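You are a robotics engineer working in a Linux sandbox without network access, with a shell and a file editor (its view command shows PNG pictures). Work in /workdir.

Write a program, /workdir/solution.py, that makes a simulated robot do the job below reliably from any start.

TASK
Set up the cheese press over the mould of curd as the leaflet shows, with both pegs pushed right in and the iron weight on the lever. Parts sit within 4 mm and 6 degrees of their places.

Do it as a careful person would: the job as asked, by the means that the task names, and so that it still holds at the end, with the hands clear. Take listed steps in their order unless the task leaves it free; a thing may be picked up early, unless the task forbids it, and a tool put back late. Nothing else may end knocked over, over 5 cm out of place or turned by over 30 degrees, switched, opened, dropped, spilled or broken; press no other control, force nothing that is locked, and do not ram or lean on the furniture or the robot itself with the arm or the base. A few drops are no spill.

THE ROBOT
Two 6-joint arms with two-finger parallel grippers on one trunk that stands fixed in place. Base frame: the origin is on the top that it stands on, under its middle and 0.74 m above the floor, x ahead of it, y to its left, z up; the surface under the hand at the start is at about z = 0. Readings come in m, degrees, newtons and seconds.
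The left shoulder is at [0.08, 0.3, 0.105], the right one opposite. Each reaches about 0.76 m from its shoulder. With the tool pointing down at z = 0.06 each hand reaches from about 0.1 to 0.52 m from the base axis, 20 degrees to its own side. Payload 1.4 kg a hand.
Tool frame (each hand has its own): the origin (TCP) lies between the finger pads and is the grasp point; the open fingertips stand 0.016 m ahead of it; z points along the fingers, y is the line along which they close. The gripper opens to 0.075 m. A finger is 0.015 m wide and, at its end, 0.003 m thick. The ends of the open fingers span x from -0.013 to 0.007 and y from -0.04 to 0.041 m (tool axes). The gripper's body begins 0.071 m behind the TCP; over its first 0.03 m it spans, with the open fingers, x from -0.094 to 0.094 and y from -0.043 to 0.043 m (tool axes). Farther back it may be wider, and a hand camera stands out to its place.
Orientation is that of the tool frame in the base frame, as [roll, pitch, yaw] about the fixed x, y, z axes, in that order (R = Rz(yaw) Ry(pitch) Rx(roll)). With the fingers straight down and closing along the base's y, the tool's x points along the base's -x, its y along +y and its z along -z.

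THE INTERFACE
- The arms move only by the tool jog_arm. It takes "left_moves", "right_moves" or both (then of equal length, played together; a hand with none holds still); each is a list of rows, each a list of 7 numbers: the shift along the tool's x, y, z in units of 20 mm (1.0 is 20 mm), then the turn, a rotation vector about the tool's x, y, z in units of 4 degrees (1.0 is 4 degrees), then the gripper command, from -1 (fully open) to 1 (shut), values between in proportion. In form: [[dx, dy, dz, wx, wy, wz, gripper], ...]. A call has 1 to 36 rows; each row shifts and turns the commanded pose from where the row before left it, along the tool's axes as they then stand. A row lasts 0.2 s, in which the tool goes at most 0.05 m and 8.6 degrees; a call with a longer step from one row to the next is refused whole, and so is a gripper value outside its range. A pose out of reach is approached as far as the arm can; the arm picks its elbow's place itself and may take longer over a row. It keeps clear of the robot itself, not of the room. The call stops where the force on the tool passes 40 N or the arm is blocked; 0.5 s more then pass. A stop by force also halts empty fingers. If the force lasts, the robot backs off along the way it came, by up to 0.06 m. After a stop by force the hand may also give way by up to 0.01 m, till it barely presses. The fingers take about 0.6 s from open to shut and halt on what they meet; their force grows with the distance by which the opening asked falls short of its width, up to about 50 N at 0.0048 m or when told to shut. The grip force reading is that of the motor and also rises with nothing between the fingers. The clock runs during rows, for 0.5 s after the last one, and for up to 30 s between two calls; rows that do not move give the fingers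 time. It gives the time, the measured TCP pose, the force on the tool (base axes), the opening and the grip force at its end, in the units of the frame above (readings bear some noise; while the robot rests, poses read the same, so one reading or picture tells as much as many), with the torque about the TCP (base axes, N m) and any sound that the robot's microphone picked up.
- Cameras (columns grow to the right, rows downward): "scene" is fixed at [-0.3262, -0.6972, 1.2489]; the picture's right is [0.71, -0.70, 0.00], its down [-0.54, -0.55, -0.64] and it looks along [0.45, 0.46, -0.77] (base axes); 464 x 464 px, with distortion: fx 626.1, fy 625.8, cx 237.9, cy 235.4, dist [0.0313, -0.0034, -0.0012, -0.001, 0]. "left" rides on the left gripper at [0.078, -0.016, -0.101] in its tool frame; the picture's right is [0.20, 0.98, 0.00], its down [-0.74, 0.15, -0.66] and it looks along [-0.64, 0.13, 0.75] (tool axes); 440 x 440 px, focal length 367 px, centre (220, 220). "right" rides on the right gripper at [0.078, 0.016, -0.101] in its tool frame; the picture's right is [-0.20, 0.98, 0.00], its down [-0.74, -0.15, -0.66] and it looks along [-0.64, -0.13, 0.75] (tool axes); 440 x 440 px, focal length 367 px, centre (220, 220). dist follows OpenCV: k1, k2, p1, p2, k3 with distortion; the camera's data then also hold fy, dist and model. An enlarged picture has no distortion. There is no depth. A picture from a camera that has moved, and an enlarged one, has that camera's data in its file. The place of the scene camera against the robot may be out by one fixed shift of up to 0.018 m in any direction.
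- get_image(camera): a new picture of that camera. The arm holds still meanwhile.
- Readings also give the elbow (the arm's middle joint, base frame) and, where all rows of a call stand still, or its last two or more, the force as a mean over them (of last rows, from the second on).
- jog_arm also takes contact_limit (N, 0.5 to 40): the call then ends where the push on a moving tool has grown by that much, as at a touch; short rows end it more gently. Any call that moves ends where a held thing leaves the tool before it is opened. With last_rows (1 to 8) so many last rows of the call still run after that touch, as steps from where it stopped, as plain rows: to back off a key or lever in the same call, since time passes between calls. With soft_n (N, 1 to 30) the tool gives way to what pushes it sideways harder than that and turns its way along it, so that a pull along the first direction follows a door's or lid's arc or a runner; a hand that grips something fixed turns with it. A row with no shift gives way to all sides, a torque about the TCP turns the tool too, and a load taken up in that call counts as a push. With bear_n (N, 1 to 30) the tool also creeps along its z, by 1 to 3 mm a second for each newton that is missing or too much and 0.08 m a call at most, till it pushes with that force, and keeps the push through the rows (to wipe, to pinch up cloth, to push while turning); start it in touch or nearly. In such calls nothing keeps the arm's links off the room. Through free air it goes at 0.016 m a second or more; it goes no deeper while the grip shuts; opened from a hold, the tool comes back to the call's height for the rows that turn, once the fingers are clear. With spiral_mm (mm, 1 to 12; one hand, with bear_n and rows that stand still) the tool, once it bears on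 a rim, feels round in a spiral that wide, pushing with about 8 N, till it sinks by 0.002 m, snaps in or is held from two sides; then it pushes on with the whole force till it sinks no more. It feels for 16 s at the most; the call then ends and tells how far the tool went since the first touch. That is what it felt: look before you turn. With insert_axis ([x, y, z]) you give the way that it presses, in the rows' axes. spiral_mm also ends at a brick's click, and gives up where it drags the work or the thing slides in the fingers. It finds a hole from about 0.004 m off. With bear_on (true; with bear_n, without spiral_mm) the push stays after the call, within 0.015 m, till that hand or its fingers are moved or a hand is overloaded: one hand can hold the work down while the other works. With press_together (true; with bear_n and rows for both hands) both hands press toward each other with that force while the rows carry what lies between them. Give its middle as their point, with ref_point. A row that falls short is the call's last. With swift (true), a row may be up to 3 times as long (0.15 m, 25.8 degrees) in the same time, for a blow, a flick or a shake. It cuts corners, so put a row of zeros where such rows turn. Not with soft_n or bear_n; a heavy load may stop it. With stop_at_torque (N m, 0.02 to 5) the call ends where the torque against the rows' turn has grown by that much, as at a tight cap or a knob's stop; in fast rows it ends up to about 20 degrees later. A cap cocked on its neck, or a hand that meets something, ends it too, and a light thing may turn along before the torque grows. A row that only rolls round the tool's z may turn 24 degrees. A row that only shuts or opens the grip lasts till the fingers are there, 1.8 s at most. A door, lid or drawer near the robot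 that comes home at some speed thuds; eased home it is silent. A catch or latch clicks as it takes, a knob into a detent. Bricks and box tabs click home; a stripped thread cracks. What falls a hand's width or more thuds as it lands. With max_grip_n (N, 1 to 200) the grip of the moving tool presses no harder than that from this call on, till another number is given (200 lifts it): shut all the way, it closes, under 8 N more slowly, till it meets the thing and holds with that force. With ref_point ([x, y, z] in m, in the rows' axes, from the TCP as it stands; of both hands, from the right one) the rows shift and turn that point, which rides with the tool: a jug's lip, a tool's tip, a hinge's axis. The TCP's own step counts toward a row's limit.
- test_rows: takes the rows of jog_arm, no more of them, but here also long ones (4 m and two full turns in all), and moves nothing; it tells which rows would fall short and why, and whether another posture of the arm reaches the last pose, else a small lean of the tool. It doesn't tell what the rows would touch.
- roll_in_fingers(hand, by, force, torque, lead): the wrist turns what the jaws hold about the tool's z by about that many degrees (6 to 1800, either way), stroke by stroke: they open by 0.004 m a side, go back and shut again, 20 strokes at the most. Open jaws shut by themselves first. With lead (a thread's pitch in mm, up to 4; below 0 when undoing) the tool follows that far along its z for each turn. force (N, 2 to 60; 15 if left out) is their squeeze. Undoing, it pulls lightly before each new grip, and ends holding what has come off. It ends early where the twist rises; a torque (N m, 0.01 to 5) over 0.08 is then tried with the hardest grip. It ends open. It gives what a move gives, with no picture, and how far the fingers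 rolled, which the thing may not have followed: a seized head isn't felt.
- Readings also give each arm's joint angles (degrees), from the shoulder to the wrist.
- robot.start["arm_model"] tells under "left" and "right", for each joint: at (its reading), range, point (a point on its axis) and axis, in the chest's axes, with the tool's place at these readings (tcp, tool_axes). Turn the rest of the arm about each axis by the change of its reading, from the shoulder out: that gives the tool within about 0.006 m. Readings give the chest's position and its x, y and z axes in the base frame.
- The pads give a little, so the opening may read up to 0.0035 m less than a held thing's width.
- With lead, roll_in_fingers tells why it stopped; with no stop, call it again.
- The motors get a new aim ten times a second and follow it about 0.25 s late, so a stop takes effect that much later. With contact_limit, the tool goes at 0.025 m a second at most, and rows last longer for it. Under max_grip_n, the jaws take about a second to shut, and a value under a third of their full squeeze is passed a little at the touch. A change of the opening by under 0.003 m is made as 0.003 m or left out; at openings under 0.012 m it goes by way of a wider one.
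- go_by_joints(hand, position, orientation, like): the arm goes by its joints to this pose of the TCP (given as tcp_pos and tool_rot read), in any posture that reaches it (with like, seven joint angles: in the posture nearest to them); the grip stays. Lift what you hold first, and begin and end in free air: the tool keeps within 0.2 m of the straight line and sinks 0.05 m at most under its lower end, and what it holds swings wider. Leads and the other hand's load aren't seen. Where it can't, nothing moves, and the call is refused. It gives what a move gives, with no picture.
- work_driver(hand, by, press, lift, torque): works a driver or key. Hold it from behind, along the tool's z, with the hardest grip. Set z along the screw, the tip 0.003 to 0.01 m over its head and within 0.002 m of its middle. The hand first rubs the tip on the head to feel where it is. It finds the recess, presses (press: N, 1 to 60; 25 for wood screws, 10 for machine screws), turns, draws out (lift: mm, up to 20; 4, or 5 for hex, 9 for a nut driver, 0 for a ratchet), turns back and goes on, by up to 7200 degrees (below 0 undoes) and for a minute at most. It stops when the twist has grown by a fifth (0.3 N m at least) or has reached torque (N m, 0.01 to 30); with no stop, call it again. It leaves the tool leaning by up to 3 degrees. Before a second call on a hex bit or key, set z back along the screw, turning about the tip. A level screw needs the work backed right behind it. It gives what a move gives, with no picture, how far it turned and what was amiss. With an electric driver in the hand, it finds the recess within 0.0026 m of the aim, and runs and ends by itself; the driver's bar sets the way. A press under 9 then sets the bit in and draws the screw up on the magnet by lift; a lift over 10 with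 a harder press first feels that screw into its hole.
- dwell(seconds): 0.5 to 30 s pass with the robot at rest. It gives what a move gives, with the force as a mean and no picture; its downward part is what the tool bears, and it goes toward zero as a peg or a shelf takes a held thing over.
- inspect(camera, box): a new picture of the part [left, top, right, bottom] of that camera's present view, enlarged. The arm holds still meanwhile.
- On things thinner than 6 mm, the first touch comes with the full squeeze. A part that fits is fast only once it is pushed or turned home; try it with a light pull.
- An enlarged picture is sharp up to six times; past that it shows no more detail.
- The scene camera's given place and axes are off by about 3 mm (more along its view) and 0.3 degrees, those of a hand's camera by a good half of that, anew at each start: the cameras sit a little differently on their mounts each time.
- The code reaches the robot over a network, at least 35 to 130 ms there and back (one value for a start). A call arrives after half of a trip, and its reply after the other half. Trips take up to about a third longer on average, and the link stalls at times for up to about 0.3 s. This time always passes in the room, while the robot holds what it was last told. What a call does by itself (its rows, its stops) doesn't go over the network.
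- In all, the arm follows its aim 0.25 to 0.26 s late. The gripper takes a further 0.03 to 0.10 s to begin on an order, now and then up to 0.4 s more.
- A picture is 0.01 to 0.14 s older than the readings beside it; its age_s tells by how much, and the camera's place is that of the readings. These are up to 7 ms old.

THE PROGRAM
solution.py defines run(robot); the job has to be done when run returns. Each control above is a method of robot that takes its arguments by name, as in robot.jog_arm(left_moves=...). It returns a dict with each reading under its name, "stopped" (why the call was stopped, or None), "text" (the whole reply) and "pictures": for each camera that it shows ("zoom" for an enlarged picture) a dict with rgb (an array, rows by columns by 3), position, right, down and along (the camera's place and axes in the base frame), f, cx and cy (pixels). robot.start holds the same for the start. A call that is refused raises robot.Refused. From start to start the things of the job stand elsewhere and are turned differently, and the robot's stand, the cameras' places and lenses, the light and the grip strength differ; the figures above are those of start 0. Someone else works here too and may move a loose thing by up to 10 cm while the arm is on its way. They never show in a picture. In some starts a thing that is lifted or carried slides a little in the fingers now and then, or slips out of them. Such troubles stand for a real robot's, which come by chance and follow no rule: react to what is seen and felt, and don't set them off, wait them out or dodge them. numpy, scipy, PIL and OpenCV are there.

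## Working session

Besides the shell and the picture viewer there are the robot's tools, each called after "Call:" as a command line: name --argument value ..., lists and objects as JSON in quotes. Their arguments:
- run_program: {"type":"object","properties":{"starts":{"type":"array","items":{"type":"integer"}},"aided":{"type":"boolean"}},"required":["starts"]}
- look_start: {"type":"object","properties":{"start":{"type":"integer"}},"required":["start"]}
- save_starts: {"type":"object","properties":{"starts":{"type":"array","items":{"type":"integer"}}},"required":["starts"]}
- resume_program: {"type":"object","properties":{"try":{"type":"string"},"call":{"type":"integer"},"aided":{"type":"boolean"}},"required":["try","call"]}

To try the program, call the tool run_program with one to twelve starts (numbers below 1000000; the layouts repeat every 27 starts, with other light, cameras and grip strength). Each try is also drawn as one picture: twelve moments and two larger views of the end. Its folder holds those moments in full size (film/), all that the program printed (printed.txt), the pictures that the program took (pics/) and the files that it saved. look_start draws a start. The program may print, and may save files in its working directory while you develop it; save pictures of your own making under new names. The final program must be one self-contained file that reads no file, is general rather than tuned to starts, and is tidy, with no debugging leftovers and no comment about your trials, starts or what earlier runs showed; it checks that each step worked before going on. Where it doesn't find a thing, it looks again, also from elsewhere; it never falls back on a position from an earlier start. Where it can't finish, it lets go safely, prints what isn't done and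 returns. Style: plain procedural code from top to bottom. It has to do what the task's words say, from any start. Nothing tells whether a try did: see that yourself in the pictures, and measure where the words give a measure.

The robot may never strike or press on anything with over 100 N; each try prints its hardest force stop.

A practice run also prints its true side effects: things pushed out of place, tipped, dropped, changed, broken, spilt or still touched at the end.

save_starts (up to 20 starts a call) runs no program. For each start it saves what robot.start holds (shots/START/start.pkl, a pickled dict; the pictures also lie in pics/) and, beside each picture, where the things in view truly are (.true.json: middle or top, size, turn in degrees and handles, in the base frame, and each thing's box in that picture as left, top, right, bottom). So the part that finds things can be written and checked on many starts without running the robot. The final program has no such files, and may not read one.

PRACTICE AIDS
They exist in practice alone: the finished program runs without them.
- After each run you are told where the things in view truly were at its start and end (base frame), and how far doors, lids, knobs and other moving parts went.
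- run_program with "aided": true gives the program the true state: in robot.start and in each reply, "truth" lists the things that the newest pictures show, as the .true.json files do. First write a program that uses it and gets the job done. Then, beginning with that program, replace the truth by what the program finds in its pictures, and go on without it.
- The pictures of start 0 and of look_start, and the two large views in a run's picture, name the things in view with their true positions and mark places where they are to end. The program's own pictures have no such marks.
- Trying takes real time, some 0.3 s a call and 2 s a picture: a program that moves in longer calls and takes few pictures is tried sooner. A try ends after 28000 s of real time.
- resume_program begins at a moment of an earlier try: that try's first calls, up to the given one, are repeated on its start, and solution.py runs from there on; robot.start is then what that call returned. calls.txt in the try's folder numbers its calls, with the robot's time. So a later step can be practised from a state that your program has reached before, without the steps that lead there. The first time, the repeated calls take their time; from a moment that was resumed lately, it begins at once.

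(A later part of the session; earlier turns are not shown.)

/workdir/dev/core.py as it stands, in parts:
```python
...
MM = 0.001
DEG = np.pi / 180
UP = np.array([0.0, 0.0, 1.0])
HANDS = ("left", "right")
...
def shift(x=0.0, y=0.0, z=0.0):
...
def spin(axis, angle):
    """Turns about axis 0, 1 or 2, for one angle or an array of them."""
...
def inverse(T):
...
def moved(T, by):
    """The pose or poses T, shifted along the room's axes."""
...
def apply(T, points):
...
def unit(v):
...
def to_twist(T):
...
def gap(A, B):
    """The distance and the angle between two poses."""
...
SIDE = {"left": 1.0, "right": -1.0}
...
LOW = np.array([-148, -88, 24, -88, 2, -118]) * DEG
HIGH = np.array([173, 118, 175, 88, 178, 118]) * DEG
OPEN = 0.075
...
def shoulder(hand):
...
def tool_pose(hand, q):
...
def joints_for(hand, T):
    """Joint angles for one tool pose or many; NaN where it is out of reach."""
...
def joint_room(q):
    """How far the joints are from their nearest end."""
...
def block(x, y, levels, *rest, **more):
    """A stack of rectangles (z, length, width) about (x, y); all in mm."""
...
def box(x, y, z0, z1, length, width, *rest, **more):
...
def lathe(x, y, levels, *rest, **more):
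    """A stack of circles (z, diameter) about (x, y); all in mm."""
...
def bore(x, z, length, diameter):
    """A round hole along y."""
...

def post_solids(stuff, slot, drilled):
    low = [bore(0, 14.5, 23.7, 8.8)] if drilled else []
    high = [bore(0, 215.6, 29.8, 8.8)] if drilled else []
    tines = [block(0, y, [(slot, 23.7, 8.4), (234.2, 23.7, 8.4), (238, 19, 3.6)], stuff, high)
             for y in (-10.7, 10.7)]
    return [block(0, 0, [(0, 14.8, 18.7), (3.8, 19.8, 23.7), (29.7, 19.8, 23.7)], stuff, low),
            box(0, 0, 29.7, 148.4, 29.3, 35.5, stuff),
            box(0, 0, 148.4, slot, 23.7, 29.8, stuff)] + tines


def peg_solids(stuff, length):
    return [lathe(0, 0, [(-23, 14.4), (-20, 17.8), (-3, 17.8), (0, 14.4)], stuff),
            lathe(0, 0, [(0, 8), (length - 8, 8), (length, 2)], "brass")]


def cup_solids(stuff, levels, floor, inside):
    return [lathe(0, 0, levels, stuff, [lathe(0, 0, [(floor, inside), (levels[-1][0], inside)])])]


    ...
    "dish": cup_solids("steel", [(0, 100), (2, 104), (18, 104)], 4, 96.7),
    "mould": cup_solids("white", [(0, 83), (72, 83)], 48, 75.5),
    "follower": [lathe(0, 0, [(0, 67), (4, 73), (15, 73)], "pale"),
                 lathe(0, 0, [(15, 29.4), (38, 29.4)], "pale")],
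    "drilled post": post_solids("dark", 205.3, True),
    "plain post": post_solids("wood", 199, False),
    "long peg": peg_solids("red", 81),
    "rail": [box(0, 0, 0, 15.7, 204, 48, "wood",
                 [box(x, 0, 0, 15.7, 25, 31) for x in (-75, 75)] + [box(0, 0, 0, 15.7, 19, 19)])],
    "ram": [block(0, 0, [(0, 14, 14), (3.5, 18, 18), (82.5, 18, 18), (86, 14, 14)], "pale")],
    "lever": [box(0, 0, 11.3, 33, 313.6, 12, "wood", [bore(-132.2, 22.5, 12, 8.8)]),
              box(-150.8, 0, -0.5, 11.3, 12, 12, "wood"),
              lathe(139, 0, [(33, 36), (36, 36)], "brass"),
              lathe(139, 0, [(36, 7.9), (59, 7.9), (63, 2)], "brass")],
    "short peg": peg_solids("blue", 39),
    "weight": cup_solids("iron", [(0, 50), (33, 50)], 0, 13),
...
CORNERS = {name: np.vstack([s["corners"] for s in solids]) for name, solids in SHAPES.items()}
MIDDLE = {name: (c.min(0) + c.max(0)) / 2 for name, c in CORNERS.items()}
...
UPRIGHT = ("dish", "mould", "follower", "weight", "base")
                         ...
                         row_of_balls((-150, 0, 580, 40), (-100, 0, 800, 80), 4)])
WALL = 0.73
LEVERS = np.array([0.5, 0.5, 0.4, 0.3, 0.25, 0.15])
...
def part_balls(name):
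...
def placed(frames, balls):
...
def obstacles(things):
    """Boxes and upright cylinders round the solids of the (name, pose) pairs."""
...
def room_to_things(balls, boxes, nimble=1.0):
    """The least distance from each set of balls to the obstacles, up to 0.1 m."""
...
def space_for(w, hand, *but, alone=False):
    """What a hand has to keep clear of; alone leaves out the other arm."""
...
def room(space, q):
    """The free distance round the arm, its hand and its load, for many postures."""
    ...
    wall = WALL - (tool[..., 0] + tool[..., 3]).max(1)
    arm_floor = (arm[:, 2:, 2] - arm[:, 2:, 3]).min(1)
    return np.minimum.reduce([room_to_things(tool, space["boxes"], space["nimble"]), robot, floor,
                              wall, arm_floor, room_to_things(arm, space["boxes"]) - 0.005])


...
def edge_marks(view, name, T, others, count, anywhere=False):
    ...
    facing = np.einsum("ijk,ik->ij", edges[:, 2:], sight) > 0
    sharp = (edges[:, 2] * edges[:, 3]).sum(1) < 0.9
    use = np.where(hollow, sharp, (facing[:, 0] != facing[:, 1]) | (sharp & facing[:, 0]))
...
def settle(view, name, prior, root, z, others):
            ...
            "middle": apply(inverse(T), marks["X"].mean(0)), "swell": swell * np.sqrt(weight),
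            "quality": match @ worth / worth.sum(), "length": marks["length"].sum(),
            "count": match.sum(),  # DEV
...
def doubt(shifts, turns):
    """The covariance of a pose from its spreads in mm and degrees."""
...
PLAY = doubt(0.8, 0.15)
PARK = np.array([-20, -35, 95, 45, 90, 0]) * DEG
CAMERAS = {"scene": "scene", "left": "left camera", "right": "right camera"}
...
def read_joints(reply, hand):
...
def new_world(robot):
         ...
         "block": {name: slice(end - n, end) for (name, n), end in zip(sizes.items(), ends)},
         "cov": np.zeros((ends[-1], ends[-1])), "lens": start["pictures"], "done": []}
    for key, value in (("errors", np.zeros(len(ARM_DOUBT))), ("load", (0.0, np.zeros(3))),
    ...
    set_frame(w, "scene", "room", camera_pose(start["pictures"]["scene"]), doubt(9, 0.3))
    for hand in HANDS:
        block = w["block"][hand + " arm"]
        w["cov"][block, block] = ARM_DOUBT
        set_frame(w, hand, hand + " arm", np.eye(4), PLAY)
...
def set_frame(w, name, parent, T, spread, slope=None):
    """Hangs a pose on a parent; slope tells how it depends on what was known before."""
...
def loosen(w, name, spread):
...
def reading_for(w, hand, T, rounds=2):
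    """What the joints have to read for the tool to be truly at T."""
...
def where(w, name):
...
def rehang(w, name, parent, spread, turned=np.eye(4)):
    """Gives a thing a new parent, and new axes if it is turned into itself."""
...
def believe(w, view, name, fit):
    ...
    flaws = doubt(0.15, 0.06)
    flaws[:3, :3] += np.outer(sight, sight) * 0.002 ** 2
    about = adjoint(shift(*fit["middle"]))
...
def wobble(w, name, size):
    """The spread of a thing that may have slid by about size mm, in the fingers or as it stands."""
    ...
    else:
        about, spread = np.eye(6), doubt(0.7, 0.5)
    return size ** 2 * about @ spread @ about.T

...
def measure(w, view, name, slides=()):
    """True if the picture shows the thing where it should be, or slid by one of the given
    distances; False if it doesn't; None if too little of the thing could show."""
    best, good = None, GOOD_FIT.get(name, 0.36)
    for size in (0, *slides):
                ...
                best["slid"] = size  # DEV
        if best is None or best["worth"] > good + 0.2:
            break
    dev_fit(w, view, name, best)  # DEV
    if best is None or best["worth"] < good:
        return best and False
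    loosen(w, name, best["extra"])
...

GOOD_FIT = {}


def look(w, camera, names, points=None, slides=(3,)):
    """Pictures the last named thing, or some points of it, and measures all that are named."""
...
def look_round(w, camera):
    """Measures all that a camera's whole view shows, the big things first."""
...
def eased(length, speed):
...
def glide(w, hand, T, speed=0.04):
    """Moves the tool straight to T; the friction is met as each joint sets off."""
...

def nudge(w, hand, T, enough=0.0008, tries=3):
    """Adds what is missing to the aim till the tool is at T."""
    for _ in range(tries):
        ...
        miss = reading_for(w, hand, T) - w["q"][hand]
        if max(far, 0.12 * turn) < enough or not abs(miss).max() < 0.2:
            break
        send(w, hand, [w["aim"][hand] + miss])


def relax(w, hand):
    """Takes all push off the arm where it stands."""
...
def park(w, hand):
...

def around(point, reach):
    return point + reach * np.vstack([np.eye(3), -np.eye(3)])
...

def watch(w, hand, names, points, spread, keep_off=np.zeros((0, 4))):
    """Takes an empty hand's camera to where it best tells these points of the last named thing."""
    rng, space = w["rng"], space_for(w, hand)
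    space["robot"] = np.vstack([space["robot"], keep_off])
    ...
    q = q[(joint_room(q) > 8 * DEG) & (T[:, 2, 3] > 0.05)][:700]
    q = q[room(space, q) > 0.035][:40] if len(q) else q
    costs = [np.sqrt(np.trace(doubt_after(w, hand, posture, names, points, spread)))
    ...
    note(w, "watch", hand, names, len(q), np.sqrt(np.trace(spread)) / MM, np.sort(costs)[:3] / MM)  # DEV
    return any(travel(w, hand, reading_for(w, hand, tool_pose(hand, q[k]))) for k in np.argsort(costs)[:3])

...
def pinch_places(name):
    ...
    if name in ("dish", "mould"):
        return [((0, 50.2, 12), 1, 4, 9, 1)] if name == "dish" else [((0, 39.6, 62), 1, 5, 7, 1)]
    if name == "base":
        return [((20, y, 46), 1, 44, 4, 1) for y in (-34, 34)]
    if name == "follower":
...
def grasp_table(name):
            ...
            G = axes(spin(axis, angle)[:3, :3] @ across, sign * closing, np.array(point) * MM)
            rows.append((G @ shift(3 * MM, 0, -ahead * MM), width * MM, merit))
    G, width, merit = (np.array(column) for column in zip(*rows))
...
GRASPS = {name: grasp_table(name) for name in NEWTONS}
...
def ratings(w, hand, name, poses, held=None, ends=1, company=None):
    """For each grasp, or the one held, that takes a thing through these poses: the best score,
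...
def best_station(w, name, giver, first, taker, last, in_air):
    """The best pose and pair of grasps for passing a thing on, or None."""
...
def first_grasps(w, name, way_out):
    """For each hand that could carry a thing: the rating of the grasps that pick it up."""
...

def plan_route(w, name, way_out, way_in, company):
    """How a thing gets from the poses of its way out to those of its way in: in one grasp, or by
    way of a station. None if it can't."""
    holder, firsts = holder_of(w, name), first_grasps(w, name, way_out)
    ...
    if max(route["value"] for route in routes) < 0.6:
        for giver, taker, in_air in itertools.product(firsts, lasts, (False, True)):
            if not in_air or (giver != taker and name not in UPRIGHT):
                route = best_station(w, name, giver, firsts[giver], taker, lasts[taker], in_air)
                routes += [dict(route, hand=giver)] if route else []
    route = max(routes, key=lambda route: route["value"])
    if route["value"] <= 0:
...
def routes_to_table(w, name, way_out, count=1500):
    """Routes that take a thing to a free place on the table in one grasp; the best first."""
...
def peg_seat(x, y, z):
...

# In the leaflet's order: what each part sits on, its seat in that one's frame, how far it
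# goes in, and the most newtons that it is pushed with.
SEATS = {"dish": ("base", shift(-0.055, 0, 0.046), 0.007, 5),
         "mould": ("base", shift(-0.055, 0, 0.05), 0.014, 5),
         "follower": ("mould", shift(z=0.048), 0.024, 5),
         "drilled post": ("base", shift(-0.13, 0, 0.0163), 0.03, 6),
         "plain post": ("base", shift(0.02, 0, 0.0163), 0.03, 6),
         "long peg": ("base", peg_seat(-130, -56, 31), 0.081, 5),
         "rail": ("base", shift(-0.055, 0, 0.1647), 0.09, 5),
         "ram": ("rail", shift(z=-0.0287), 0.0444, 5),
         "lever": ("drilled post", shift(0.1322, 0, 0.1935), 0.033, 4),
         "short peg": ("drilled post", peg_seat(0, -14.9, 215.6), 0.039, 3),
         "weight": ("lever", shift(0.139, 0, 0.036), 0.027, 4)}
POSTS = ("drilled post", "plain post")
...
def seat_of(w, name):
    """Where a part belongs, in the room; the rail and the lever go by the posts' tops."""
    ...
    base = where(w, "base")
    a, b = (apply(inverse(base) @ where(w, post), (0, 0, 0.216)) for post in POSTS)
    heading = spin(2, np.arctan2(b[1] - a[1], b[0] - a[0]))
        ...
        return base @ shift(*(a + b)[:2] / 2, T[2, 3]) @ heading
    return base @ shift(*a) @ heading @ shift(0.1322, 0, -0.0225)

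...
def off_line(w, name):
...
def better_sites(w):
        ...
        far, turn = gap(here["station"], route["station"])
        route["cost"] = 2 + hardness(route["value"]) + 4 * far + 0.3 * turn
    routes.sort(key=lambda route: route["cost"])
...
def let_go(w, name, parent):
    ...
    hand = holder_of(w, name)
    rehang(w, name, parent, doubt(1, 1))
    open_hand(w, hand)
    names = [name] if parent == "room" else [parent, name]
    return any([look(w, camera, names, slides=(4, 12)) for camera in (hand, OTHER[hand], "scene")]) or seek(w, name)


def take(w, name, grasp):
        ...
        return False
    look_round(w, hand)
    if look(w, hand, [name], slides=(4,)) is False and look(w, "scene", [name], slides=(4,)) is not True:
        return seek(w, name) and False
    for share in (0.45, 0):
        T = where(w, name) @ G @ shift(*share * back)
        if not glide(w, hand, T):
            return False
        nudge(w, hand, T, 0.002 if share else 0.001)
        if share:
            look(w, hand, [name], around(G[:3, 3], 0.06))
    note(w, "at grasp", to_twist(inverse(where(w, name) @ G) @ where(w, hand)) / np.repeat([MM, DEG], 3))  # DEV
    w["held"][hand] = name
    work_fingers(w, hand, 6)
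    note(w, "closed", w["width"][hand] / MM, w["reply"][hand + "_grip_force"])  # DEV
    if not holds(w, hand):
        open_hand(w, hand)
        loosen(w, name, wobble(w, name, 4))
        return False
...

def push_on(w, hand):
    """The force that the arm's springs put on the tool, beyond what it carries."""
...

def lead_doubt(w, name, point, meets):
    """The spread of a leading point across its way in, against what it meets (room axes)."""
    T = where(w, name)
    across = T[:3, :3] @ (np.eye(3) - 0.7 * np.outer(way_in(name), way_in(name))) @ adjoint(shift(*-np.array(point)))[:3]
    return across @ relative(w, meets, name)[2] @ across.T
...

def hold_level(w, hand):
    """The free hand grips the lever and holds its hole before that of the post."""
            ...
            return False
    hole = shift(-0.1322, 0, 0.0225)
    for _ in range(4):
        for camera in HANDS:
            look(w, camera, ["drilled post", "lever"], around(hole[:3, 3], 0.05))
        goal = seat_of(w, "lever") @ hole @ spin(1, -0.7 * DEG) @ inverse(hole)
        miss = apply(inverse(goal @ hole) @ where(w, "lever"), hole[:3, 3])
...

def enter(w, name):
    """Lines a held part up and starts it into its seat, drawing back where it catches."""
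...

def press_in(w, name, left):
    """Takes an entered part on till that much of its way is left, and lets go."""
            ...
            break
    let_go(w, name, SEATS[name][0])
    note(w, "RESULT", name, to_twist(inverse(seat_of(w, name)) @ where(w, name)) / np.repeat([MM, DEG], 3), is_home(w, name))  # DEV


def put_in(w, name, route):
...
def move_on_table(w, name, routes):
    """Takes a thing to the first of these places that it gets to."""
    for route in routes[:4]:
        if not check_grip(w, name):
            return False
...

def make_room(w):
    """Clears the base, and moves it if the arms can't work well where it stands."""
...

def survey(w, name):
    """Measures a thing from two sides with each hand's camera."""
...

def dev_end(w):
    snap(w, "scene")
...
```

```bash
cd /workdir; for f in runs/018_*/log.txt; do awk -v f=$f '/TAKE dish/{on=1;buf=""} on&&(/dish/||/at grasp|closed|STOP/){buf=buf"\n"substr($0,1,90)} on&&/closed/{if($4<1)print f,buf; on=0}' $f; done; cat /tmp/c2.py; cat dev/layouts.py
```

```text
runs/018_start3/log.txt 
 173.7   130 TAKE dish left [36.5 34.5 21.4] [-0.1 -0.1 -1. ] 0
 177.1   130    fit 113 left dish q0.75 s1.4 n1080 
 177.1   131    fit 114 left dish q0.80 s0.6 n2002 
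 179.2   131    fit BAD 116 left dish q0.02 s0.1 n1017 
 183.6   131 at grasp [-0.1 -0.3  1.4  0.   0.2 -0.3]
 185.5   131 closed 0.0 45.6
import sys;sys.path.insert(0,'/workdir/dev')
from layouts import *
names=sys.argv[1].split(',') if sys.argv[1]!='all' else list(SEATS)
for s in map(int,sys.argv[2:]):
    w=world(s);o=[];t=time.time()
    for n in SEATS:
        if n in names:
            r=plan_step(w,n)
            if r is None: o.append(n[:5]+':NONE')
            else:
                o.append('%s:%s%s%s%s %.1f'%(n[:3],'('+r['draw']['hand'][0]+')' if r['draw'] else '',r['hand'][0].upper(),'' if r['station'] is None else ('~' if r['in air'] else '_')+r['next']['hand'][0].upper(),'+' if r['left'] else '',r['value']/(2 if r['station'] is None else 1)))
        set_frame(w,n,'room',seat_of(w,n),doubt(1,.3))
    print(s,' '.join(o),'%.0fs'%(time.time()-t),flush=True)
import sys;sys.path.insert(0,'/workdir/dev')
from truth import *
import pickle,time,json,glob
np.set_printoptions(precision=1,suppress=True,linewidth=160)
def layout(s):
    T={}
    for k in (s,s+27):
      for f in glob.glob(f'/workdir/shots/{k}/pics/*.true.json'):
        j=json.load(open(f))
        for t in (j if isinstance(j,list) else j['things']): T[t['name']]=t
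    P=true_poses(list(T.values()))
    if 'peg block' not in P:
        c=P['lever'][:3,3]*[1,1,0]-[.03,.4,0];Z=spin(2,-np.pi/2)
        P.update({'rack':shift(c[0],c[1]+0.07,0)@Z,'peg block':shift(c[0]-.111,c[1]+.12,0)@Z,'cradle':shift(c[0]+.03,c[1]+.4,0)@Z})
    P.setdefault('weight',shift(.33,.4,0))
    c=P['peg block'][:3,3]-[-.111,.12,0]
    P.setdefault('ram',shift(c[0],c[1],.004))
    P.setdefault('long peg',P['peg block']@shift(-.03,-.0448,.03)@spin(0,-np.pi/2))
    P.setdefault('short peg',P['peg block']@shift(.03,-.0448,.03)@spin(0,-np.pi/2))
    return P
def world(s):
    st=pickle.load(open(f'/workdir/shots/{s}/start.pkl','rb'));w=new_world(type('R',(),{'start':st}))
    for n,T in layout(s%27).items():
        set_frame(w,n,'room',T,doubt(1,.3))
    for h in HANDS: w['q'][h]=PARK
    return w
```

```bash
cd /workdir; cat > /tmp/r1.py <<'E'
import sys;sys.path.insert(0,'/workdir/dev')
from layouts import *
w=world(3)
set_frame(w,'base','room',shift(.265,.116,0)@spin(2,12*DEG),doubt(1,.3))
for n in list(SEATS)[:6]: set_frame(w,n,'room',seat_of(w,n),doubt(1,.3))
n='rail';G=GRASPS[n]
F=first_grasps(w,n,way_out_of(w,n))
for h in HANDS:
    f=F[h];l=ratings(w,h,n,way_into(w,n))
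    for tag,r in (('first',f),('last',l)):
        k=np.argsort(-r['score'])[:4];print(h,tag,(r['score']>0).sum(),[(round(r['score'][i],2),(G['G'][i][:3,3]/MM).round(),(G['G'][i][:3,2]).round(1)) for i in k if r['score'][i]>0])
print(len(G['G']))
E
python3 /tmp/r1.py; python3 tools/montage.py v/a.png 3 400 runs/018_start3/fits/0114.png runs/018_start3/fits/0116.png runs/018_start3/film/$(ls runs/018_start3/film | sed -n 11p)
```

```text
left first 0 []
left last 0 []
right first 102 [(np.float64(0.79), array([87.,  0., 19.]), array([ 0.3,  0. , -0.9])), (np.float64(0.76), array([51.,  0., 19.]), array([ 0.2,  0. , -1. ])), (np.float64(0.76), array([26.,  0., 19.]), array([ 0.2,  0. , -1. ])), (np.float64(0.76), array([89.,  0., 19.]), array([ 0.2,  0. , -1. ]))]
right last 31 [(np.float64(0.88), array([39., 11.,  8.]), array([-0.2, -1. ,  0. ])), (np.float64(0.88), array([39., 11.,  8.]), array([-0.3, -0.9,  0. ])), (np.float64(0.76), array([39., 10.,  8.]), array([-0.5, -0.9,  0. ])), (np.float64(0.72), array([33., 11.,  8.]), array([ 0.3, -0.9,  0. ]))]
239
```

View /workdir/v/a.png

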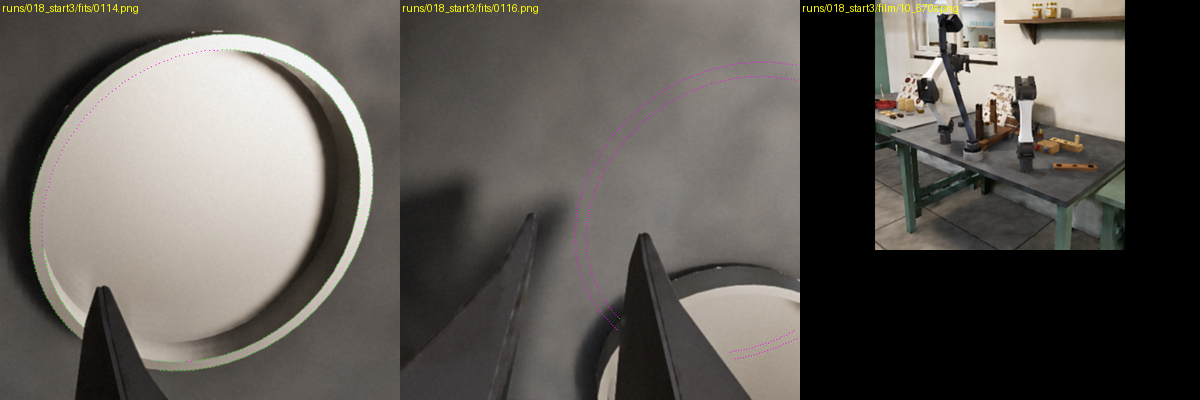

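```bash
cd /workdir; awk '/ROUTE lever/{on=1} on' runs/018_start21/log.txt | grep -v " fit [0-9]\|path\|arrived\|watch\|TRUTH \(dish\|mould\|foll\|dri\|pla\|rail\|ram\|long\)\|lift\|closed\|line up\|at grasp" | cut -c1-7,14-120 | awk '!/drive /||/PUT IN short/||s{print} /PUT IN short/{s=1} /RESULT short/{s=0}' | head -50; grep -c BAD runs/018_start{3,4,6,14,21}/log.txt; cat runs/018_start{3,4,6,14,21}/log.txt | grep BAD | awk '{print $6=="scene"?"scene":"hand",$7,($8~/^q/?"":$8)}' | sort | uniq -c | tr '\n' ';'
```

```text
 985.9 ROUTE lever 1.19 0 0
 985.9 TAKE lever right [-66.2   0.   24.9] [ 0.1  0.6 -0.8] 0
1013.4 ROUTE lever 2.5 0 0
1013.4 PUT IN lever right [ 0.5  0.5 -0.8] [ 75.3  -5.3  87.1  55.5 108.2  27.6]
1088.1 driven [1.3 0.5]
1094.4 RESULT lever [-1.3  0.4 -3.1  0.2  4.1  0.2] True
1094.4 TRUTH base [249.  68.   0.] 46.0 believed [248.  68.  -0.]
1094.4 TRUTH lever [  2.8  -0.  238. ] 46.0 4 [0.195, 0.281] believed [  3.3  -0.5 238.3]
1094.4 ROUTE short peg 1.26 0 0
1094.4 TAKE short peg right [  4.6  -4.6 -18.6] [ 0.3  0.6 -0.7] 0
1114.1    fit BAD 724 right short peg q0.32 s2.0 n279 
1114.1    fit BAD 725 right short peg q0.37 s2.1 n1147 slid 4
1116.8    fit BAD 728 right short peg q0.33 s1.5 n451 
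1126.2 ROUTE short peg 2.54 0 0
1126.2 PUT IN short peg right [ 0.2  0.7 -0.7] [ 82.3 -36.6 116.3  45.8  97.6 -59.9]
1177.5 TAKE lever left [-29.    5.4  22.2] [ 0.8 -0.6 -0. ] 0
1192.6 LEVEL [1.3 1.  8. ] [-0.5  5.2 -0.3] [-0.4  0.3 -0. ]
1196.8 LEVEL [0.4 0.4 1.6] [-0.5  0.   0.1] [-0.1  0.1 -1.1]
1199.9 LEVEL [-0.9  0.4  1.8] [-0.1  0.4 -0.1] [ 3.7 -3.8 -1. ]
1202.9 LEVEL [-0.2  0.   1.6] [-0.4  0.2 -0.2] [-2.6  4.1 -1.2]
1212.4 drive [41.7  0.4] 0.1 [ 0.7  0.9 -0.8] 0.3
1214.0 drive [37.6  3.4] 0.0 [-0.2 -0.2  0.8] 0.9
1215.2 drive [37.   2.1] 0.7 [-1.2 -0.3  1.7] 1.1
1216.2 drive [34.  2.] 0.1 [-0.6 -0.5  1.2] 0.5
1217.4 drive [31.2  1.6] 0.1 [-0.5 -0.4  0.6] 0.5
1218.5 drive [30.7  1.9] 0.8 [-0.9  0.2  0.2] 1.1
1219.5 drive [28.5  0.7] 0.2 [-0.5 -0.2 -0.1] 0.2
1220.5 drive [27.2  0.8] -0.1 [-0.6 -0.8  0.6] 0.5
1221.5 drive [24.8  0.4] -0.0 [-0.5 -0.5  0.9] 0.3
1222.5 drive [21.8  0.3] 0.3 [ 0.2  0.6 -0.1] 0.3
1223.5 drive [18.7  0.2] 0.3 [ 0.3  0.7 -0.1] 0.4
1224.5 drive [16.7  0.8] 0.2 [0.  0.3 0.2] 0.4
1224.5 drive [17.1  2.4] 0.2 [0.  0.3 0.2] 3.0
1226.3 drive [12.5  1.9] 0.2 [ 0.6  0.9 -0.9] 0.3
1227.5 drive [8.7 1. ] 0.5 [ 0.7  1.5 -0.9] 0.3
1228.7 drive [6.7 1.3] 0.9 [ 0.2  1.5 -0.8] 0.7
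1229.7 drive [1.3 0.9] 0.6 [ 0.5  1.4 -1.1] 0.6
1230.9 drive [-0.   1.2] 0.7 [ 0.   1.  -0.6] 0.7
1231.9 drive [-0.6  1.5] 1.8 [-0.4  2.2 -1.4] 0.9
1232.9 drive [-0.9  1.5] 2.4 [-0.3  3.  -2.1] 0.7
1234.0 drive [-1.4  1.4] 2.9 [-0.8  3.4 -2.5] 0.8
1235.0 drive [-1.8  1.4] 3.3 [-1.1  3.6 -2.8] 0.7
1235.0 driven [-1.8  1.4]
1240.6 RESULT short peg [-0.5 -0.3 -1.7  0.7  2.4  0.2] True
1247.0 TRUTH base [249.  68.   0.] 46.0 believed [248.  68.   0.]
1247.0 TRUTH lever [  2.1  -0.7 241. ] 45.0 1 [0.208, 0.274] believed [  2.6  -0.9 241.7]
1247.0 TRUTH short peg [-130.2   -6.2  233. ] 39.0 90 [0.225, 0.242] believed [-130.3   -9.   232.7]
1247.0 ROUTE weight 1.69 0 0
1247.0 TAKE weight left [ 3.7  2.1 22.4] [ 0.6  0.1 -0.8] 0
1280.2 ROUTE weight 3.38 0 0
runs/018_start3/log.txt:4
runs/018_start4/log.txt:5
runs/018_start6/log.txt:16
runs/018_start14/log.txt:9
runs/018_start21/log.txt:11
      3 hand base ;      9 hand dish ;      1 hand drilled post;     14 hand follower ;      2 hand long peg;      2 hand mould ;      1 hand peg block;      3 hand rail ;      1 hand ram ;      4 hand short peg;      1 hand weight ;      2 scene base ;      1 scene follower ;      1 scene short peg;
```

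```bash
cd /workdir; cat > /tmp/d2.py <<'E'
import sys;sys.path.insert(0,'/workdir/dev')
from refit import *
R=records('/workdir/runs/01[58]_*',['drilled post','plain post','lever','rail','base','peg block','rack','cradle'])
R=[r for r in R if 'start7' not in r['dir']]
ims=[]
def go(names,make,d,keys,n=45,lo=3,hi=14,minq=.35,flt=lambda r:True):
    its=pick([r for r in R if r['name'] in names and flt(r)],n,lo,hi,minq)
    refit(make,d,keys,its);its.sort(key=lambda r:-r['f']/r['pose'][2,3])
    ims.extend(draw(r,1) for r in its[:12:4])
def post(d,stuff,slot,drilled):
    low=[bore(0,d.lz,d.tW,8.8)] if drilled else []
    high=[bore(0,d.uz,d.nW,d.hd)] if drilled else []
    tines=[block(0,s*(d.nW+d.sl)/4,[(slot,d.nL,(d.nW-d.sl)/2),(d.cz,d.nL,(d.nW-d.sl)/2),(238,d.cL,d.cW)],stuff,high) for s in (-1,1)]
    return [block(0,0,[(0,d.aL,d.aW),(d.tc,d.tL,d.tW),(d.tz,d.tL,d.tW)],stuff,low),box(0,0,d.tz,d.pz,d.pL,d.pW,stuff),box(0,0,d.pz,slot,d.nL,d.nW,stuff)]+tines
go(['drilled post','plain post'],lambda d:{'drilled post':post(d,'dark',d.s1,True),'plain post':post(d,'wood',d.s2,False)},dict(lz=14.5,uz=215.6,hd=8.8,nW=29.8,nL=23.7,sl=13,cz=234.2,cL=19,cW=3.6,aL=14.8,aW=18.7,tc=3.8,tL=19.8,tW=23.7,tz=29.7,pz=148.4,pL=29.3,pW=35.5,s1=205.3,s2=199),'lz uz hd nW nL sl cz cL cW aL aW tc tL tW tz pz pL pW s1 s2'.split(),130,lo=1.6)
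go(['lever'],lambda d:{'lever':[box(0,0,d.z0,33,313.2,d.W,'wood',[bore(d.hx,d.hz,d.W,d.hd)]),box(-156.6+d.gL/2,0,d.gz,d.z0,d.gL,d.W,'wood'),lathe(d.px,0,[(33,d.pd),(d.pz,d.pd)],'brass'),lathe(d.px,0,[(d.pz,d.sd),(d.sz,d.sd),(d.top,d.td)],'brass')]},dict(z0=11.3,W=12,hx=-132.2,hz=22.5,hd=8.8,gL=12,gz=-.5,px=139,pd=36,pz=36,sd=7.9,sz=59,top=63,td=2),'z0 W hx hz hd gL gz px pd pz sd sz top td'.split(),90,lo=1.6)
go(['rail'],lambda d:{'rail':[box(0,0,0,d.H,204,d.W,'wood',[box(s*d.x,0,0,d.H,d.a,d.b) for s in (-1,1)]+[box(0,0,0,d.H,d.m,d.m)])]},dict(H=15.7,W=48,x=75,a=25,b=31,m=19),'H W x a b m'.split(),50,lo=1.6)
montage(ims,'/workdir/v/a.png',3,400)
E
export OMP_NUM_THREADS=1 OPENBLAS_NUM_THREADS=1; time python3 /tmp/d2.py
```

```text
['drilled post', 'plain post'] 130 q 0.72 lz=14.17(0.10) uz=216.11(0.08) hd=8.71(0.08) nW=29.67(0.04) nL=23.70(0.03) sl=12.84(0.05) cz=234.25(0.03) cL=18.93(0.09) cW=3.61(0.05) aL=15.87(0.19) aW=19.92(0.19) tc=2.94(0.07) tL=19.72(0.04) tW=23.79(0.06) tz=29.25(0.08) pz=148.18(0.08) pL=29.40(0.04) pW=35.48(0.05) s1=205.04(0.10) s2=199.11(0.15)
['lever'] 90 q 0.76 z0=11.26(0.04) W=11.85(0.03) hx=-131.63(0.10) hz=22.35(0.07) hd=8.68(0.09) gL=12.13(0.12) gz=-1.03(0.09) px=138.83(0.07) pd=36.03(0.07) pz=36.13(0.03) sd=7.80(0.04) sz=58.68(0.07) top=62.23(0.08) td=3.44(0.14)
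['rail'] 50 q 0.78 H=15.56(0.04) W=47.96(0.05) x=75.05(0.04) a=25.12(0.05) b=31.09(0.06) m=19.05(0.05)
real	0m44.142s
user	0m42.373s
sys	0m1.363s
```

```bash
cd /workdir
python3 - <<'E'
import re
def sub(f,a,b,n=1):
    s=open(f).read(); assert a in s,(f,a); open(f,'w').write(s.replace(a,b) if n==0 else s.replace(a,b,n))
f='src/p2_shapes.py'
s=open(f).read()
i=s.index('def post_solids');j=s.index('def cup_solids')
s=s[:i]+'''def post_solids(stuff, slot, drilled):
    low = [bore(0, 14.2, 23.8, 8.8)] if drilled else []
    high = [bore(0, 216.1, 29.7, 8.8)] if drilled else []
    tines = [block(0, y, [(slot, 23.7, 8.4), (234.2, 23.7, 8.4), (238, 19, 3.6)], stuff, high)
             for y in (-10.65, 10.65)]
    return [block(0, 0, [(0, 15.9, 19.9), (3, 19.8, 23.8), (29.3, 19.8, 23.8)], stuff, low),
            box(0, 0, 29.3, 148.2, 29.4, 35.5, stuff),
            box(0, 0, 148.2, slot, 23.7, 29.7, stuff)] + tines


def peg_solids(stuff, length):
    return [lathe(0, 0, [(-23.5, 14.8), (-20.8, 17.9), (-1.7, 17.9), (0, 14.9)], stuff),
            lathe(0, 0, [(0, 7.9), (length - 7, 7.9), (length, 2.9)], "brass")]


'''+s[j:]
open(f,'w').write(s)
sub(f,'[(0, 83), (72, 83)], 48, 75.5)','[(0, 83), (72.1, 83)], 47.2, 77.3)')
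sub(f,'''[(0, 67), (4, 73), (15, 73)], "pale"),
                 lathe(0, 0, [(15, 29.4), (38, 29.4)], "pale")]''','''[(0, 68.6), (2.9, 73), (13.9, 73)], "pale"),
                 lathe(0, 0, [(13.9, 29.5), (36.5, 29.5), (38, 26.5)], "pale")]''')
sub(f,'"dark", 205.3','"dark", 205')
sub(f,'"red", 81','"red", 80.5');sub(f,'"blue", 39','"blue", 38.5')
sub(f,'15.7','15.6',0)
sub(f,'(3.5, 18, 18), (82.5, 18, 18)','(3, 18.1, 18.1), (83, 18.1, 18.1)')
sub(f,'''box(0, 0, 11.3, 33, 313.6, 12, "wood", [bore(-132.2, 22.5, 12, 8.8)]),
              box(-150.8, 0, -0.5, 11.3, 12, 12, "wood"),
              lathe(139, 0, [(33, 36), (36, 36)], "brass"),
              lathe(139, 0, [(36, 7.9), (59, 7.9), (63, 2)], "brass")]''','''box(0, 0, 11.3, 33, 313.2, 11.9, "wood", [bore(-131.6, 22.3, 11.9, 8.8)]),
              box(-150.6, 0, -1, 11.3, 12, 11.9, "wood"),
              lathe(138.8, 0, [(33, 36), (36.1, 36)], "brass"),
              lathe(138.8, 0, [(36.1, 7.8), (58.7, 7.8), (62.2, 3.4)], "brass")]''')
f='src/p4_fitting.py'
sub(f,'.sum(1) < 0.9','.sum(1) < 0.84')
sub(f,'''            "quality": match''','''            "extent": np.sqrt(marks["X"].var(0)[:2].sum()),
            "quality": match''')
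f='src/p5_belief.py'
sub(f,'np.outer(sight, sight) * 0.002 ** 2','np.outer(sight, sight) * (0.002 ** 2 + (0.00015 / fit["extent"]) ** 2)')
sub(f,'''    else:
        about, spread = np.eye(6), doubt(0.7, 0.5)''','''    elif "peg" in name:
        about, spread = np.eye(6), doubt((0.1, 0.1, 1), (0.2, 0.2, 0))
    else:
        about, spread = np.eye(6), doubt(0.7, 0.5)''')
sub(f,'''    distances; False if it doesn't; None if too little of the thing could show."""
    best, good = None, GOOD_FIT.get(name, 0.36)''','''    distances; False if it is plainly not there; None if the picture can't tell."""
    best = None''')
sub(f,'best["worth"] > good + 0.2','best["worth"] > GOOD_FIT + 0.2')
sub(f,'''    if best is None or best["worth"] < good:
        return best and False''','''    if best is None or best["worth"] < GOOD_FIT:
        return False if best and best["quality"] < BAD_FIT else None''')
sub(f,'''GOOD_FIT = {}


''','')
sub(f,'''PARK = np.array''','''GOOD_FIT, BAD_FIT = 0.36, 0.22
PARK = np.array''')
sub(f,'"lens": start["pictures"], "done": []}','"lens": start["pictures"], "done": [],\n         "floor": 0.0}')
sub('src/pz_dev.py','GOOD_FIT.get(name, 0.36)','GOOD_FIT')
f='src/p3_paths.py'
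sub(f,'''    arm_floor = (arm[:, 2:, 2] - arm[:, 2:, 3]).min(1)
    return np.minimum.reduce([room_to_things(tool, space["boxes"], space["nimble"]), robot, floor,
                              wall, arm_floor, room_to_things(arm, space["boxes"]) - 0.005])''','''    floor = np.minimum(floor, (arm[:, 6:, 2] - arm[:, 6:, 3]).min(1)) - w["floor"]
    return np.minimum.reduce([room_to_things(tool, space["boxes"], space["nimble"]), robot, floor,
                              wall, room_to_things(arm, space["boxes"]) - 0.005])''')
f='src/p9_job.py'
s=open(f).read();i=s.index('def push_on');j=s.index('def lead_doubt');push=s[i:j];open(f,'w').write(s[:i]+s[j:])
f='src/p6_motion.py'
sub(f,'def nudge(',push+'def nudge(')
sub(f,'''    """Adds what is missing to the aim till the tool is at T."""''','''    """Adds what is missing to the aim till the tool is at T, or is held back."""''')
sub(f,'''not abs(miss).max() < 0.2:
            break''','''not abs(miss).max() < 0.2:
            break
        if np.linalg.norm(push_on(w, hand)) > 8 + 0.5 * w["load"][hand][0]:
            break''')
sub(f,'''def around(''','''def rise(w, hand):
    """Lifts a hand straight up from among the things, tilting it no more than its wrist needs."""
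    start = tool_pose(hand, w["q"][hand])
    axis = unit(np.cross(start[:3, 3] - shoulder(hand), UP))
    T = np.tile(start, (70, 1, 1))
    T[:, :3, :3] = Rotation.from_rotvec(np.outer(np.arange(len(T)) * DEG, axis)).as_matrix() @ start[:3, :3]
    way = []
    for height in eased(0.25, 0.07) * max(TALLEST + 0.08 - start[2, 3], 0):
        q = joints_for(hand, moved(T, height * UP))
        way += list(q[joint_room(q) > DEG][:1])
    return bool(way) and send(w, hand, way)


def around(''')
sub(f,'''def watch(''','''def facing(w, hand, point, distances):
    """Random postures that keep clear of the joints' ends and have a point in the camera's view."""
    rng = w["rng"]
    ahead = distances[:, None] * rng.normal((0, -0.2, 1), (0.13, 0.07, 0), (len(distances), 3))
    T = tool_pose(hand, rng.uniform(LOW, HIGH, (len(ahead), 6)))
    T[:, :3, 3] = point - np.einsum("nij,nj->ni", T[:, :3, :3], apply(w["frames"][CAMERAS[hand]][1], ahead))
    q = joints_for(hand, T)
    return q[(joint_room(q) > 8 * DEG) & (T[:, 2, 3] > 0.05 + w["floor"])][:700]


def go_to_any(w, hand, postures):
    return any(travel(w, hand, reading_for(w, hand, tool_pose(hand, q))) for q in postures[:3])


def overlook(w, hand, point):
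    """Takes an empty hand's camera high over a point of the table."""
    q = facing(w, hand, point, w["rng"].uniform(0.5, 0.62, 30000))
    q = q[room(space_for(w, hand), q) > 0.04] if len(q) else q
    height = (tool_pose(hand, q) @ w["frames"][CAMERAS[hand]][1])[:, 2, 3]
    return go_to_any(w, hand, q[np.argsort(0.3 * np.linalg.norm((q - w["q"][hand]) * LEVERS, axis=1) - height)])


def watch(''')
s=open(f).read();i=s.index('    rng, space = w["rng"], space_for(w, hand)');j=s.index('    q = q[room(space, q) > 0.035]')
s=s[:i]+'''    space = space_for(w, hand)
    space["robot"] = np.vstack([space["robot"], keep_off])
    q = facing(w, hand, apply(where(w, names[-1]), points.mean(0)), 0.18 + w["rng"].exponential(0.08, 12000))
'''+s[j:]
s=s.replace('return any(travel(w, hand, reading_for(w, hand, tool_pose(hand, q[k]))) for k in np.argsort(costs)[:3])','return go_to_any(w, hand, q[np.argsort(costs)])')
open(f,'w').write(s)
sub('src/p3_paths.py','WALL = 0.73','WALL, TALLEST = 0.73, 0.25')
f='src/p7_grasps.py'
sub(f,'[((0, 39.6, 62), 1, 5, 7, 1)]','[((0, 40.1, 62), 1, 4, 7, 1)]')
sub(f,'[((20, y, 46), 1, 44, 4, 1) for y in (-34, 34)]','[((20, y, 39), 1, 44, 16, 1) for y in (-34, 34)]')
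sub(f,'G @ shift(3 * MM, 0, -ahead * MM)','G @ shift(min(3, 8.5 - ahead / 2) * MM, 0, -ahead * MM)')
sub(f,'''def plan_route(''','''def ways_to_pass(w, name, firsts, lasts):
    """Routes by way of one station."""
    routes = []
    for giver, taker, in_air in itertools.product(firsts, lasts, (False, True)):
        if not in_air or (giver != taker and name not in UPRIGHT):
            route = best_station(w, name, giver, firsts[giver], taker, lasts[taker], in_air)
            routes += [dict(route, hand=giver)] if route else []
    return routes


def ways_to_pass_twice(w, name, firsts, lasts):
    """The first legs of routes by way of two stations."""
    G = GRASPS[name]["G"]
    every = {hand: {"score": np.ones(len(G)), "G": G, "row": np.arange(len(G))} for hand in lasts}
    routes = []
    for second in ways_to_pass(w, name, every, lasts) + ways_to_pass(w, name, every, lasts):
        middle = {"score": np.array([second["value"]]), "G": second["G"][None], "row": np.array([second["first"]])}
        routes += ways_to_pass(w, name, firsts, {second["hand"]: middle})
    return [dict(route, value=route["value"] / 2) for route in routes]


def plan_route(''')
sub(f,'''        for giver, taker, in_air in itertools.product(firsts, lasts, (False, True)):
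            if not in_air or (giver != taker and name not in UPRIGHT):
                route = best_station(w, name, giver, firsts[giver], taker, lasts[taker], in_air)
                routes += [dict(route, hand=giver)] if route else []
    route =''','''        routes += ways_to_pass(w, name, firsts, lasts)
    if max(route["value"] for route in routes) < 0.1:
        routes += ways_to_pass_twice(w, name, firsts, lasts)
    route =''')
sub(f,'way of a station. None','way of stations. None')
f='src/p8_plans.py'
sub(f,'0.0163','0.0167',0);sub(f,'0.1647','0.1649');sub(f,'0.081, 5','0.0805, 5');sub(f,'shift(z=-0.0287)','shift(z=-0.0289)')
sub(f,'shift(0.1322, 0, 0.1935)','shift(z=0.2161) @ inverse(PIVOT)');sub(f,'peg_seat(0, -14.9, 215.6), 0.039','peg_seat(0, -14.9, 216.1), 0.0385')
sub(f,'shift(0.139, 0, 0.036)','shift(0.1388, 0, 0.036)');sub(f,'(0, 0, 0.216))','(0, 0, 0.2161))');sub(f,'shift(0.1322, 0, -0.0225)','inverse(PIVOT)')
sub(f,'# In the leaflet\'s order','PIVOT = shift(-0.1316, 0, 0.0223)\n\n# In the leaflet\'s order')
sub(f,'route["cost"] = 2 + hardness','route["cost"] = 6 + hardness')
f='src/p9_job.py'
sub(f,'    hole = shift(-0.1322, 0, 0.0225)\n','')
s=open(f).read();i=s.index('def hold_level');j=s.index('def enter');s=s[:i]+re.sub(r'\bhole\b(?! before)','PIVOT',s[i:j]).replace('-0.7 * DEG','-0.5 * DEG')+s[j:]
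i=s.index('    look_round(w, hand)\n    if look(w, hand, [name], slides=(4,)) is False');j=s.index('    w["held"][hand] = name')
s=s[:i]+'''    look_round(w, hand)
    if not any(look(w, camera, [name], slides=(4,)) for camera in (hand, "scene")):
        return seek(w, name) and False
    start = where(w, hand)
    for share in (0.45, 0):
        T = where(w, name) @ G @ shift(*share * back)
        if glide(w, hand, T):
            nudge(w, hand, T, 0.002 if share else 0.001)
        gone = share > 0 and look(w, hand, [name], around(G[:3, 3], 0.06)) is False
        note(w, "at grasp", to_twist(inverse(T) @ where(w, hand)) / np.repeat([MM, DEG], 3), push_on(w, hand))  # DEV
        if gone or gap(where(w, hand), T)[0] > (0.008 if share else 0.004):
            note(w, "BLOCKED", gone)  # DEV
            relax(w, hand)
            glide(w, hand, start)
            loosen(w, name, wobble(w, name, 2))
            return gone and seek(w, name) and False
'''+s[j:]
s=s.replace('''    let_go(w, name, SEATS[name][0])
''','''    let_go(w, name, SEATS[name][0])
    if not left and not is_home(w, name):
        examine(w, name)
''')
s=s.replace('''def press_in(''','''def examine(w, name):
    """Looks at a part in its seat from more sides, till its place there is sure."""
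    anchor = SEATS[name][0]
    for hand in sorted(HANDS, key=lambda hand: gap(where(w, hand), where(w, name))[0]) * 2:
        spread = lead_doubt(w, name, MIDDLE[name], anchor, 0)
        note(w, "EXAMINE", name, np.array(off_line(w, name)) / MM, np.sqrt(np.trace(spread)) / MM)  # DEV
        if np.trace(spread) > 0.0007 ** 2 and not w["held"][hand]:
            w["opening"][hand] = OPEN
            watch(w, hand, [anchor, name], CORNERS[name], spread)
            look_round(w, hand)
            look(w, hand, [anchor, name])


def press_in(''')
s=s.replace('''def lead_doubt(w, name, point, meets):
    """The spread of a leading point across its way in, against what it meets (room axes)."""''','''def lead_doubt(w, name, point, meets, slack=0.7):
    """The spread of a point against what it meets (room axes), less some along its way in."""''').replace('np.eye(3) - 0.7 *','np.eye(3) - slack *')
s=s.replace('''    rehang(w, name, parent, doubt(1, 1))
    open_hand(w, hand)
''','''    rehang(w, name, parent, doubt(1, 1))
    if "peg" in name and is_entered(w, name):
        set_frame(w, name, parent, SEATS[name][1] @ shift(z=-off_line(w, name)[0]), doubt((0.4, 0.4, 2), 1))
    open_hand(w, hand)
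''')
i=s.index('def make_room');j=s.index('def survey')
s=s[:i]+'''def lying_on_base(w):
    boxes = obstacles([("base", where(w, "base"))])
    balls = {name: placed(moved(where(w, name), -0.01 * UP), part_balls(name)) for name in SEATS}
    return [name for name in SEATS
            if room_to_things(balls[name][None], boxes)[0] < 0 and balls[name][:, 2].min() > 0.02]


def make_room(w):
    """Clears the base, and moves it if the arms can't work well where it stands."""
    for name in lying_on_base(w):
        routes = routes_to_table(w, name, way_out_of(w, name))
        move_on_table(w, name, [route for route in routes if gap(route["station"], where(w, "base"))[0] > 0.35])
    if not lying_on_base(w):
        move_on_table(w, "base", better_sites(w))


'''+s[j:]
s=s.replace('''    for route in routes[:4]:
        if not check_grip''','''    for route in routes[:1] + routes[:4]:
        if not check_grip''')
s=s.replace('''    for hand in HANDS:
        park(w, hand)
    for name in ("base",''','''    w["floor"] = TALLEST
    for hand in HANDS:
        rise(w, hand)
    for hand in HANDS:
        park(w, hand)
    dev_survey(w)  # DEV
    w["floor"] = 0.0
    for name in ("base",''')
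open(f,'w').write(s)
sub('src/pz_dev.py','def dev_end(w):','''def dev_survey(w):
    out = []

    def tiles(camera, n):
        size = len(w["lens"][camera]["rgb"])
        k = size // n
        pics = []
        for box in [[0, 0, size, size]] + [[i * k, j * k, i * k + k, j * k + k] for j in range(n) for i in range(n)]:
            reply = w["robot"].inspect(camera=camera, box=box)
            dev_reply(w, reply)
            pics.append((box, reply["pictures"]["zoom"]))
        out.append({"camera": camera, "q": dict(w["q"]), "width": dict(w["width"]), "pics": pics})

    tiles("scene", 4)
    for hand in HANDS:
        for x, y in ((0.38, 0.1), (0.38, 0.5)):
            if overlook(w, hand, np.array([x, y * SIDE[hand], 0.05])):
                tiles(hand, 2)
        park(w, hand)
    pickle.dump((w["robot"].start, list(w["truth"].values()), out), open("survey.pkl", "wb"))


def dev_end(w):''')
E
python3 tools/build.py dev; cat > /tmp/t1.py <<'E'
import sys;sys.path.insert(0,'/workdir/dev')
from layouts import *
import core
G=GRASPS['base']['G'];print('base grasps',[(g[:3,3]/MM).round().tolist()+[round(g[0,2],2)] for g in G][:10],len(G),{n:len(GRASPS[n]['G']) for n in GRASPS})
res=[]
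for s in range(30):
    w=world(s);st=w['robot'].start
    for h in HANDS: w['q'][h]=read_joints(st,h)
    o=[]
    for h in HANDS:
        def send(w,hand,way):
            r=room(space_for(w,hand),np.array(way));o.append((round(r[0]*1e3),round(r.min()*1e3)));w['q'][hand]=way[-1];return True
        core.send=send;core.rise(w,h)
        w['floor']=TALLEST;o.append(round(room(space_for(w,h),np.array([w['q'][h],PARK])).min()*1e3));w['floor']=0
    res.append(o)
print([(s,o) for s,o in enumerate(res) if min(o[0][1],o[2][1])<25 or min(o[1],o[3])<30])
w['floor']=TALLEST
for h in HANDS: w['q'][h]=PARK
def travel(w,hand,q):
    C=tool_pose(hand,q)@w['frames'][CAMERAS[hand]][1];print(q/DEG,C[:3,3]/MM,C[:3,2]);return True
core.travel=travel
for x,y in ((.38,.1),(.38,.5),(.2,.6),(.55,.3),(.15,0)): core.overlook(w,'left',np.array([x,y,.05]))
E
python3 /tmp/t1.py
```

```text
base grasps [[14.0, -34.0, 54.0, np.float64(0.34)], [17.0, -34.0, 55.0, np.float64(0.17)], [18.0, -34.0, 55.0, np.float64(0.17)], [20.0, -34.0, 55.0, np.float64(0.0)], [20.0, -34.0, 55.0, np.float64(0.0)], [22.0, -34.0, 55.0, np.float64(-0.17)], [23.0, -34.0, 55.0, np.float64(-0.17)], [26.0, -34.0, 54.0, np.float64(-0.34)], [14.0, 34.0, 54.0, np.float64(0.34)], [17.0, 34.0, 55.0, np.float64(0.17)]] 16 {'base': 16, 'dish': 4, 'mould': 10, 'follower': 15, 'drilled post': 173, 'plain post': 173, 'long peg': 143, 'rail': 239, 'ram': 65, 'lever': 419, 'short peg': 133, 'weight': 72}
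[(1, [(17, 17), 66, (1, 1), 61]), (4, [(10, 10), 66, (61, 61), 50]), (6, [(59, 59), 66, (13, 13), 66]), (14, [(79, 76), 66, (3, 2), 35]), (20, [(28, 28), 66, (9, 9), 66]), (23, [(93, 76), 66, (5, 5), 47]), (24, [(68, 68), 66, (18, 18), 66]), (25, [(74, 74), 66, (16, 15), 28]), (28, [(17, 17), 66, (2, 2), 61])]
[-42.4 -18.4  85.1  72.9  41.  102.2] [283.4 336.5 512. ] [ 0.4  0.1 -0.9]
```

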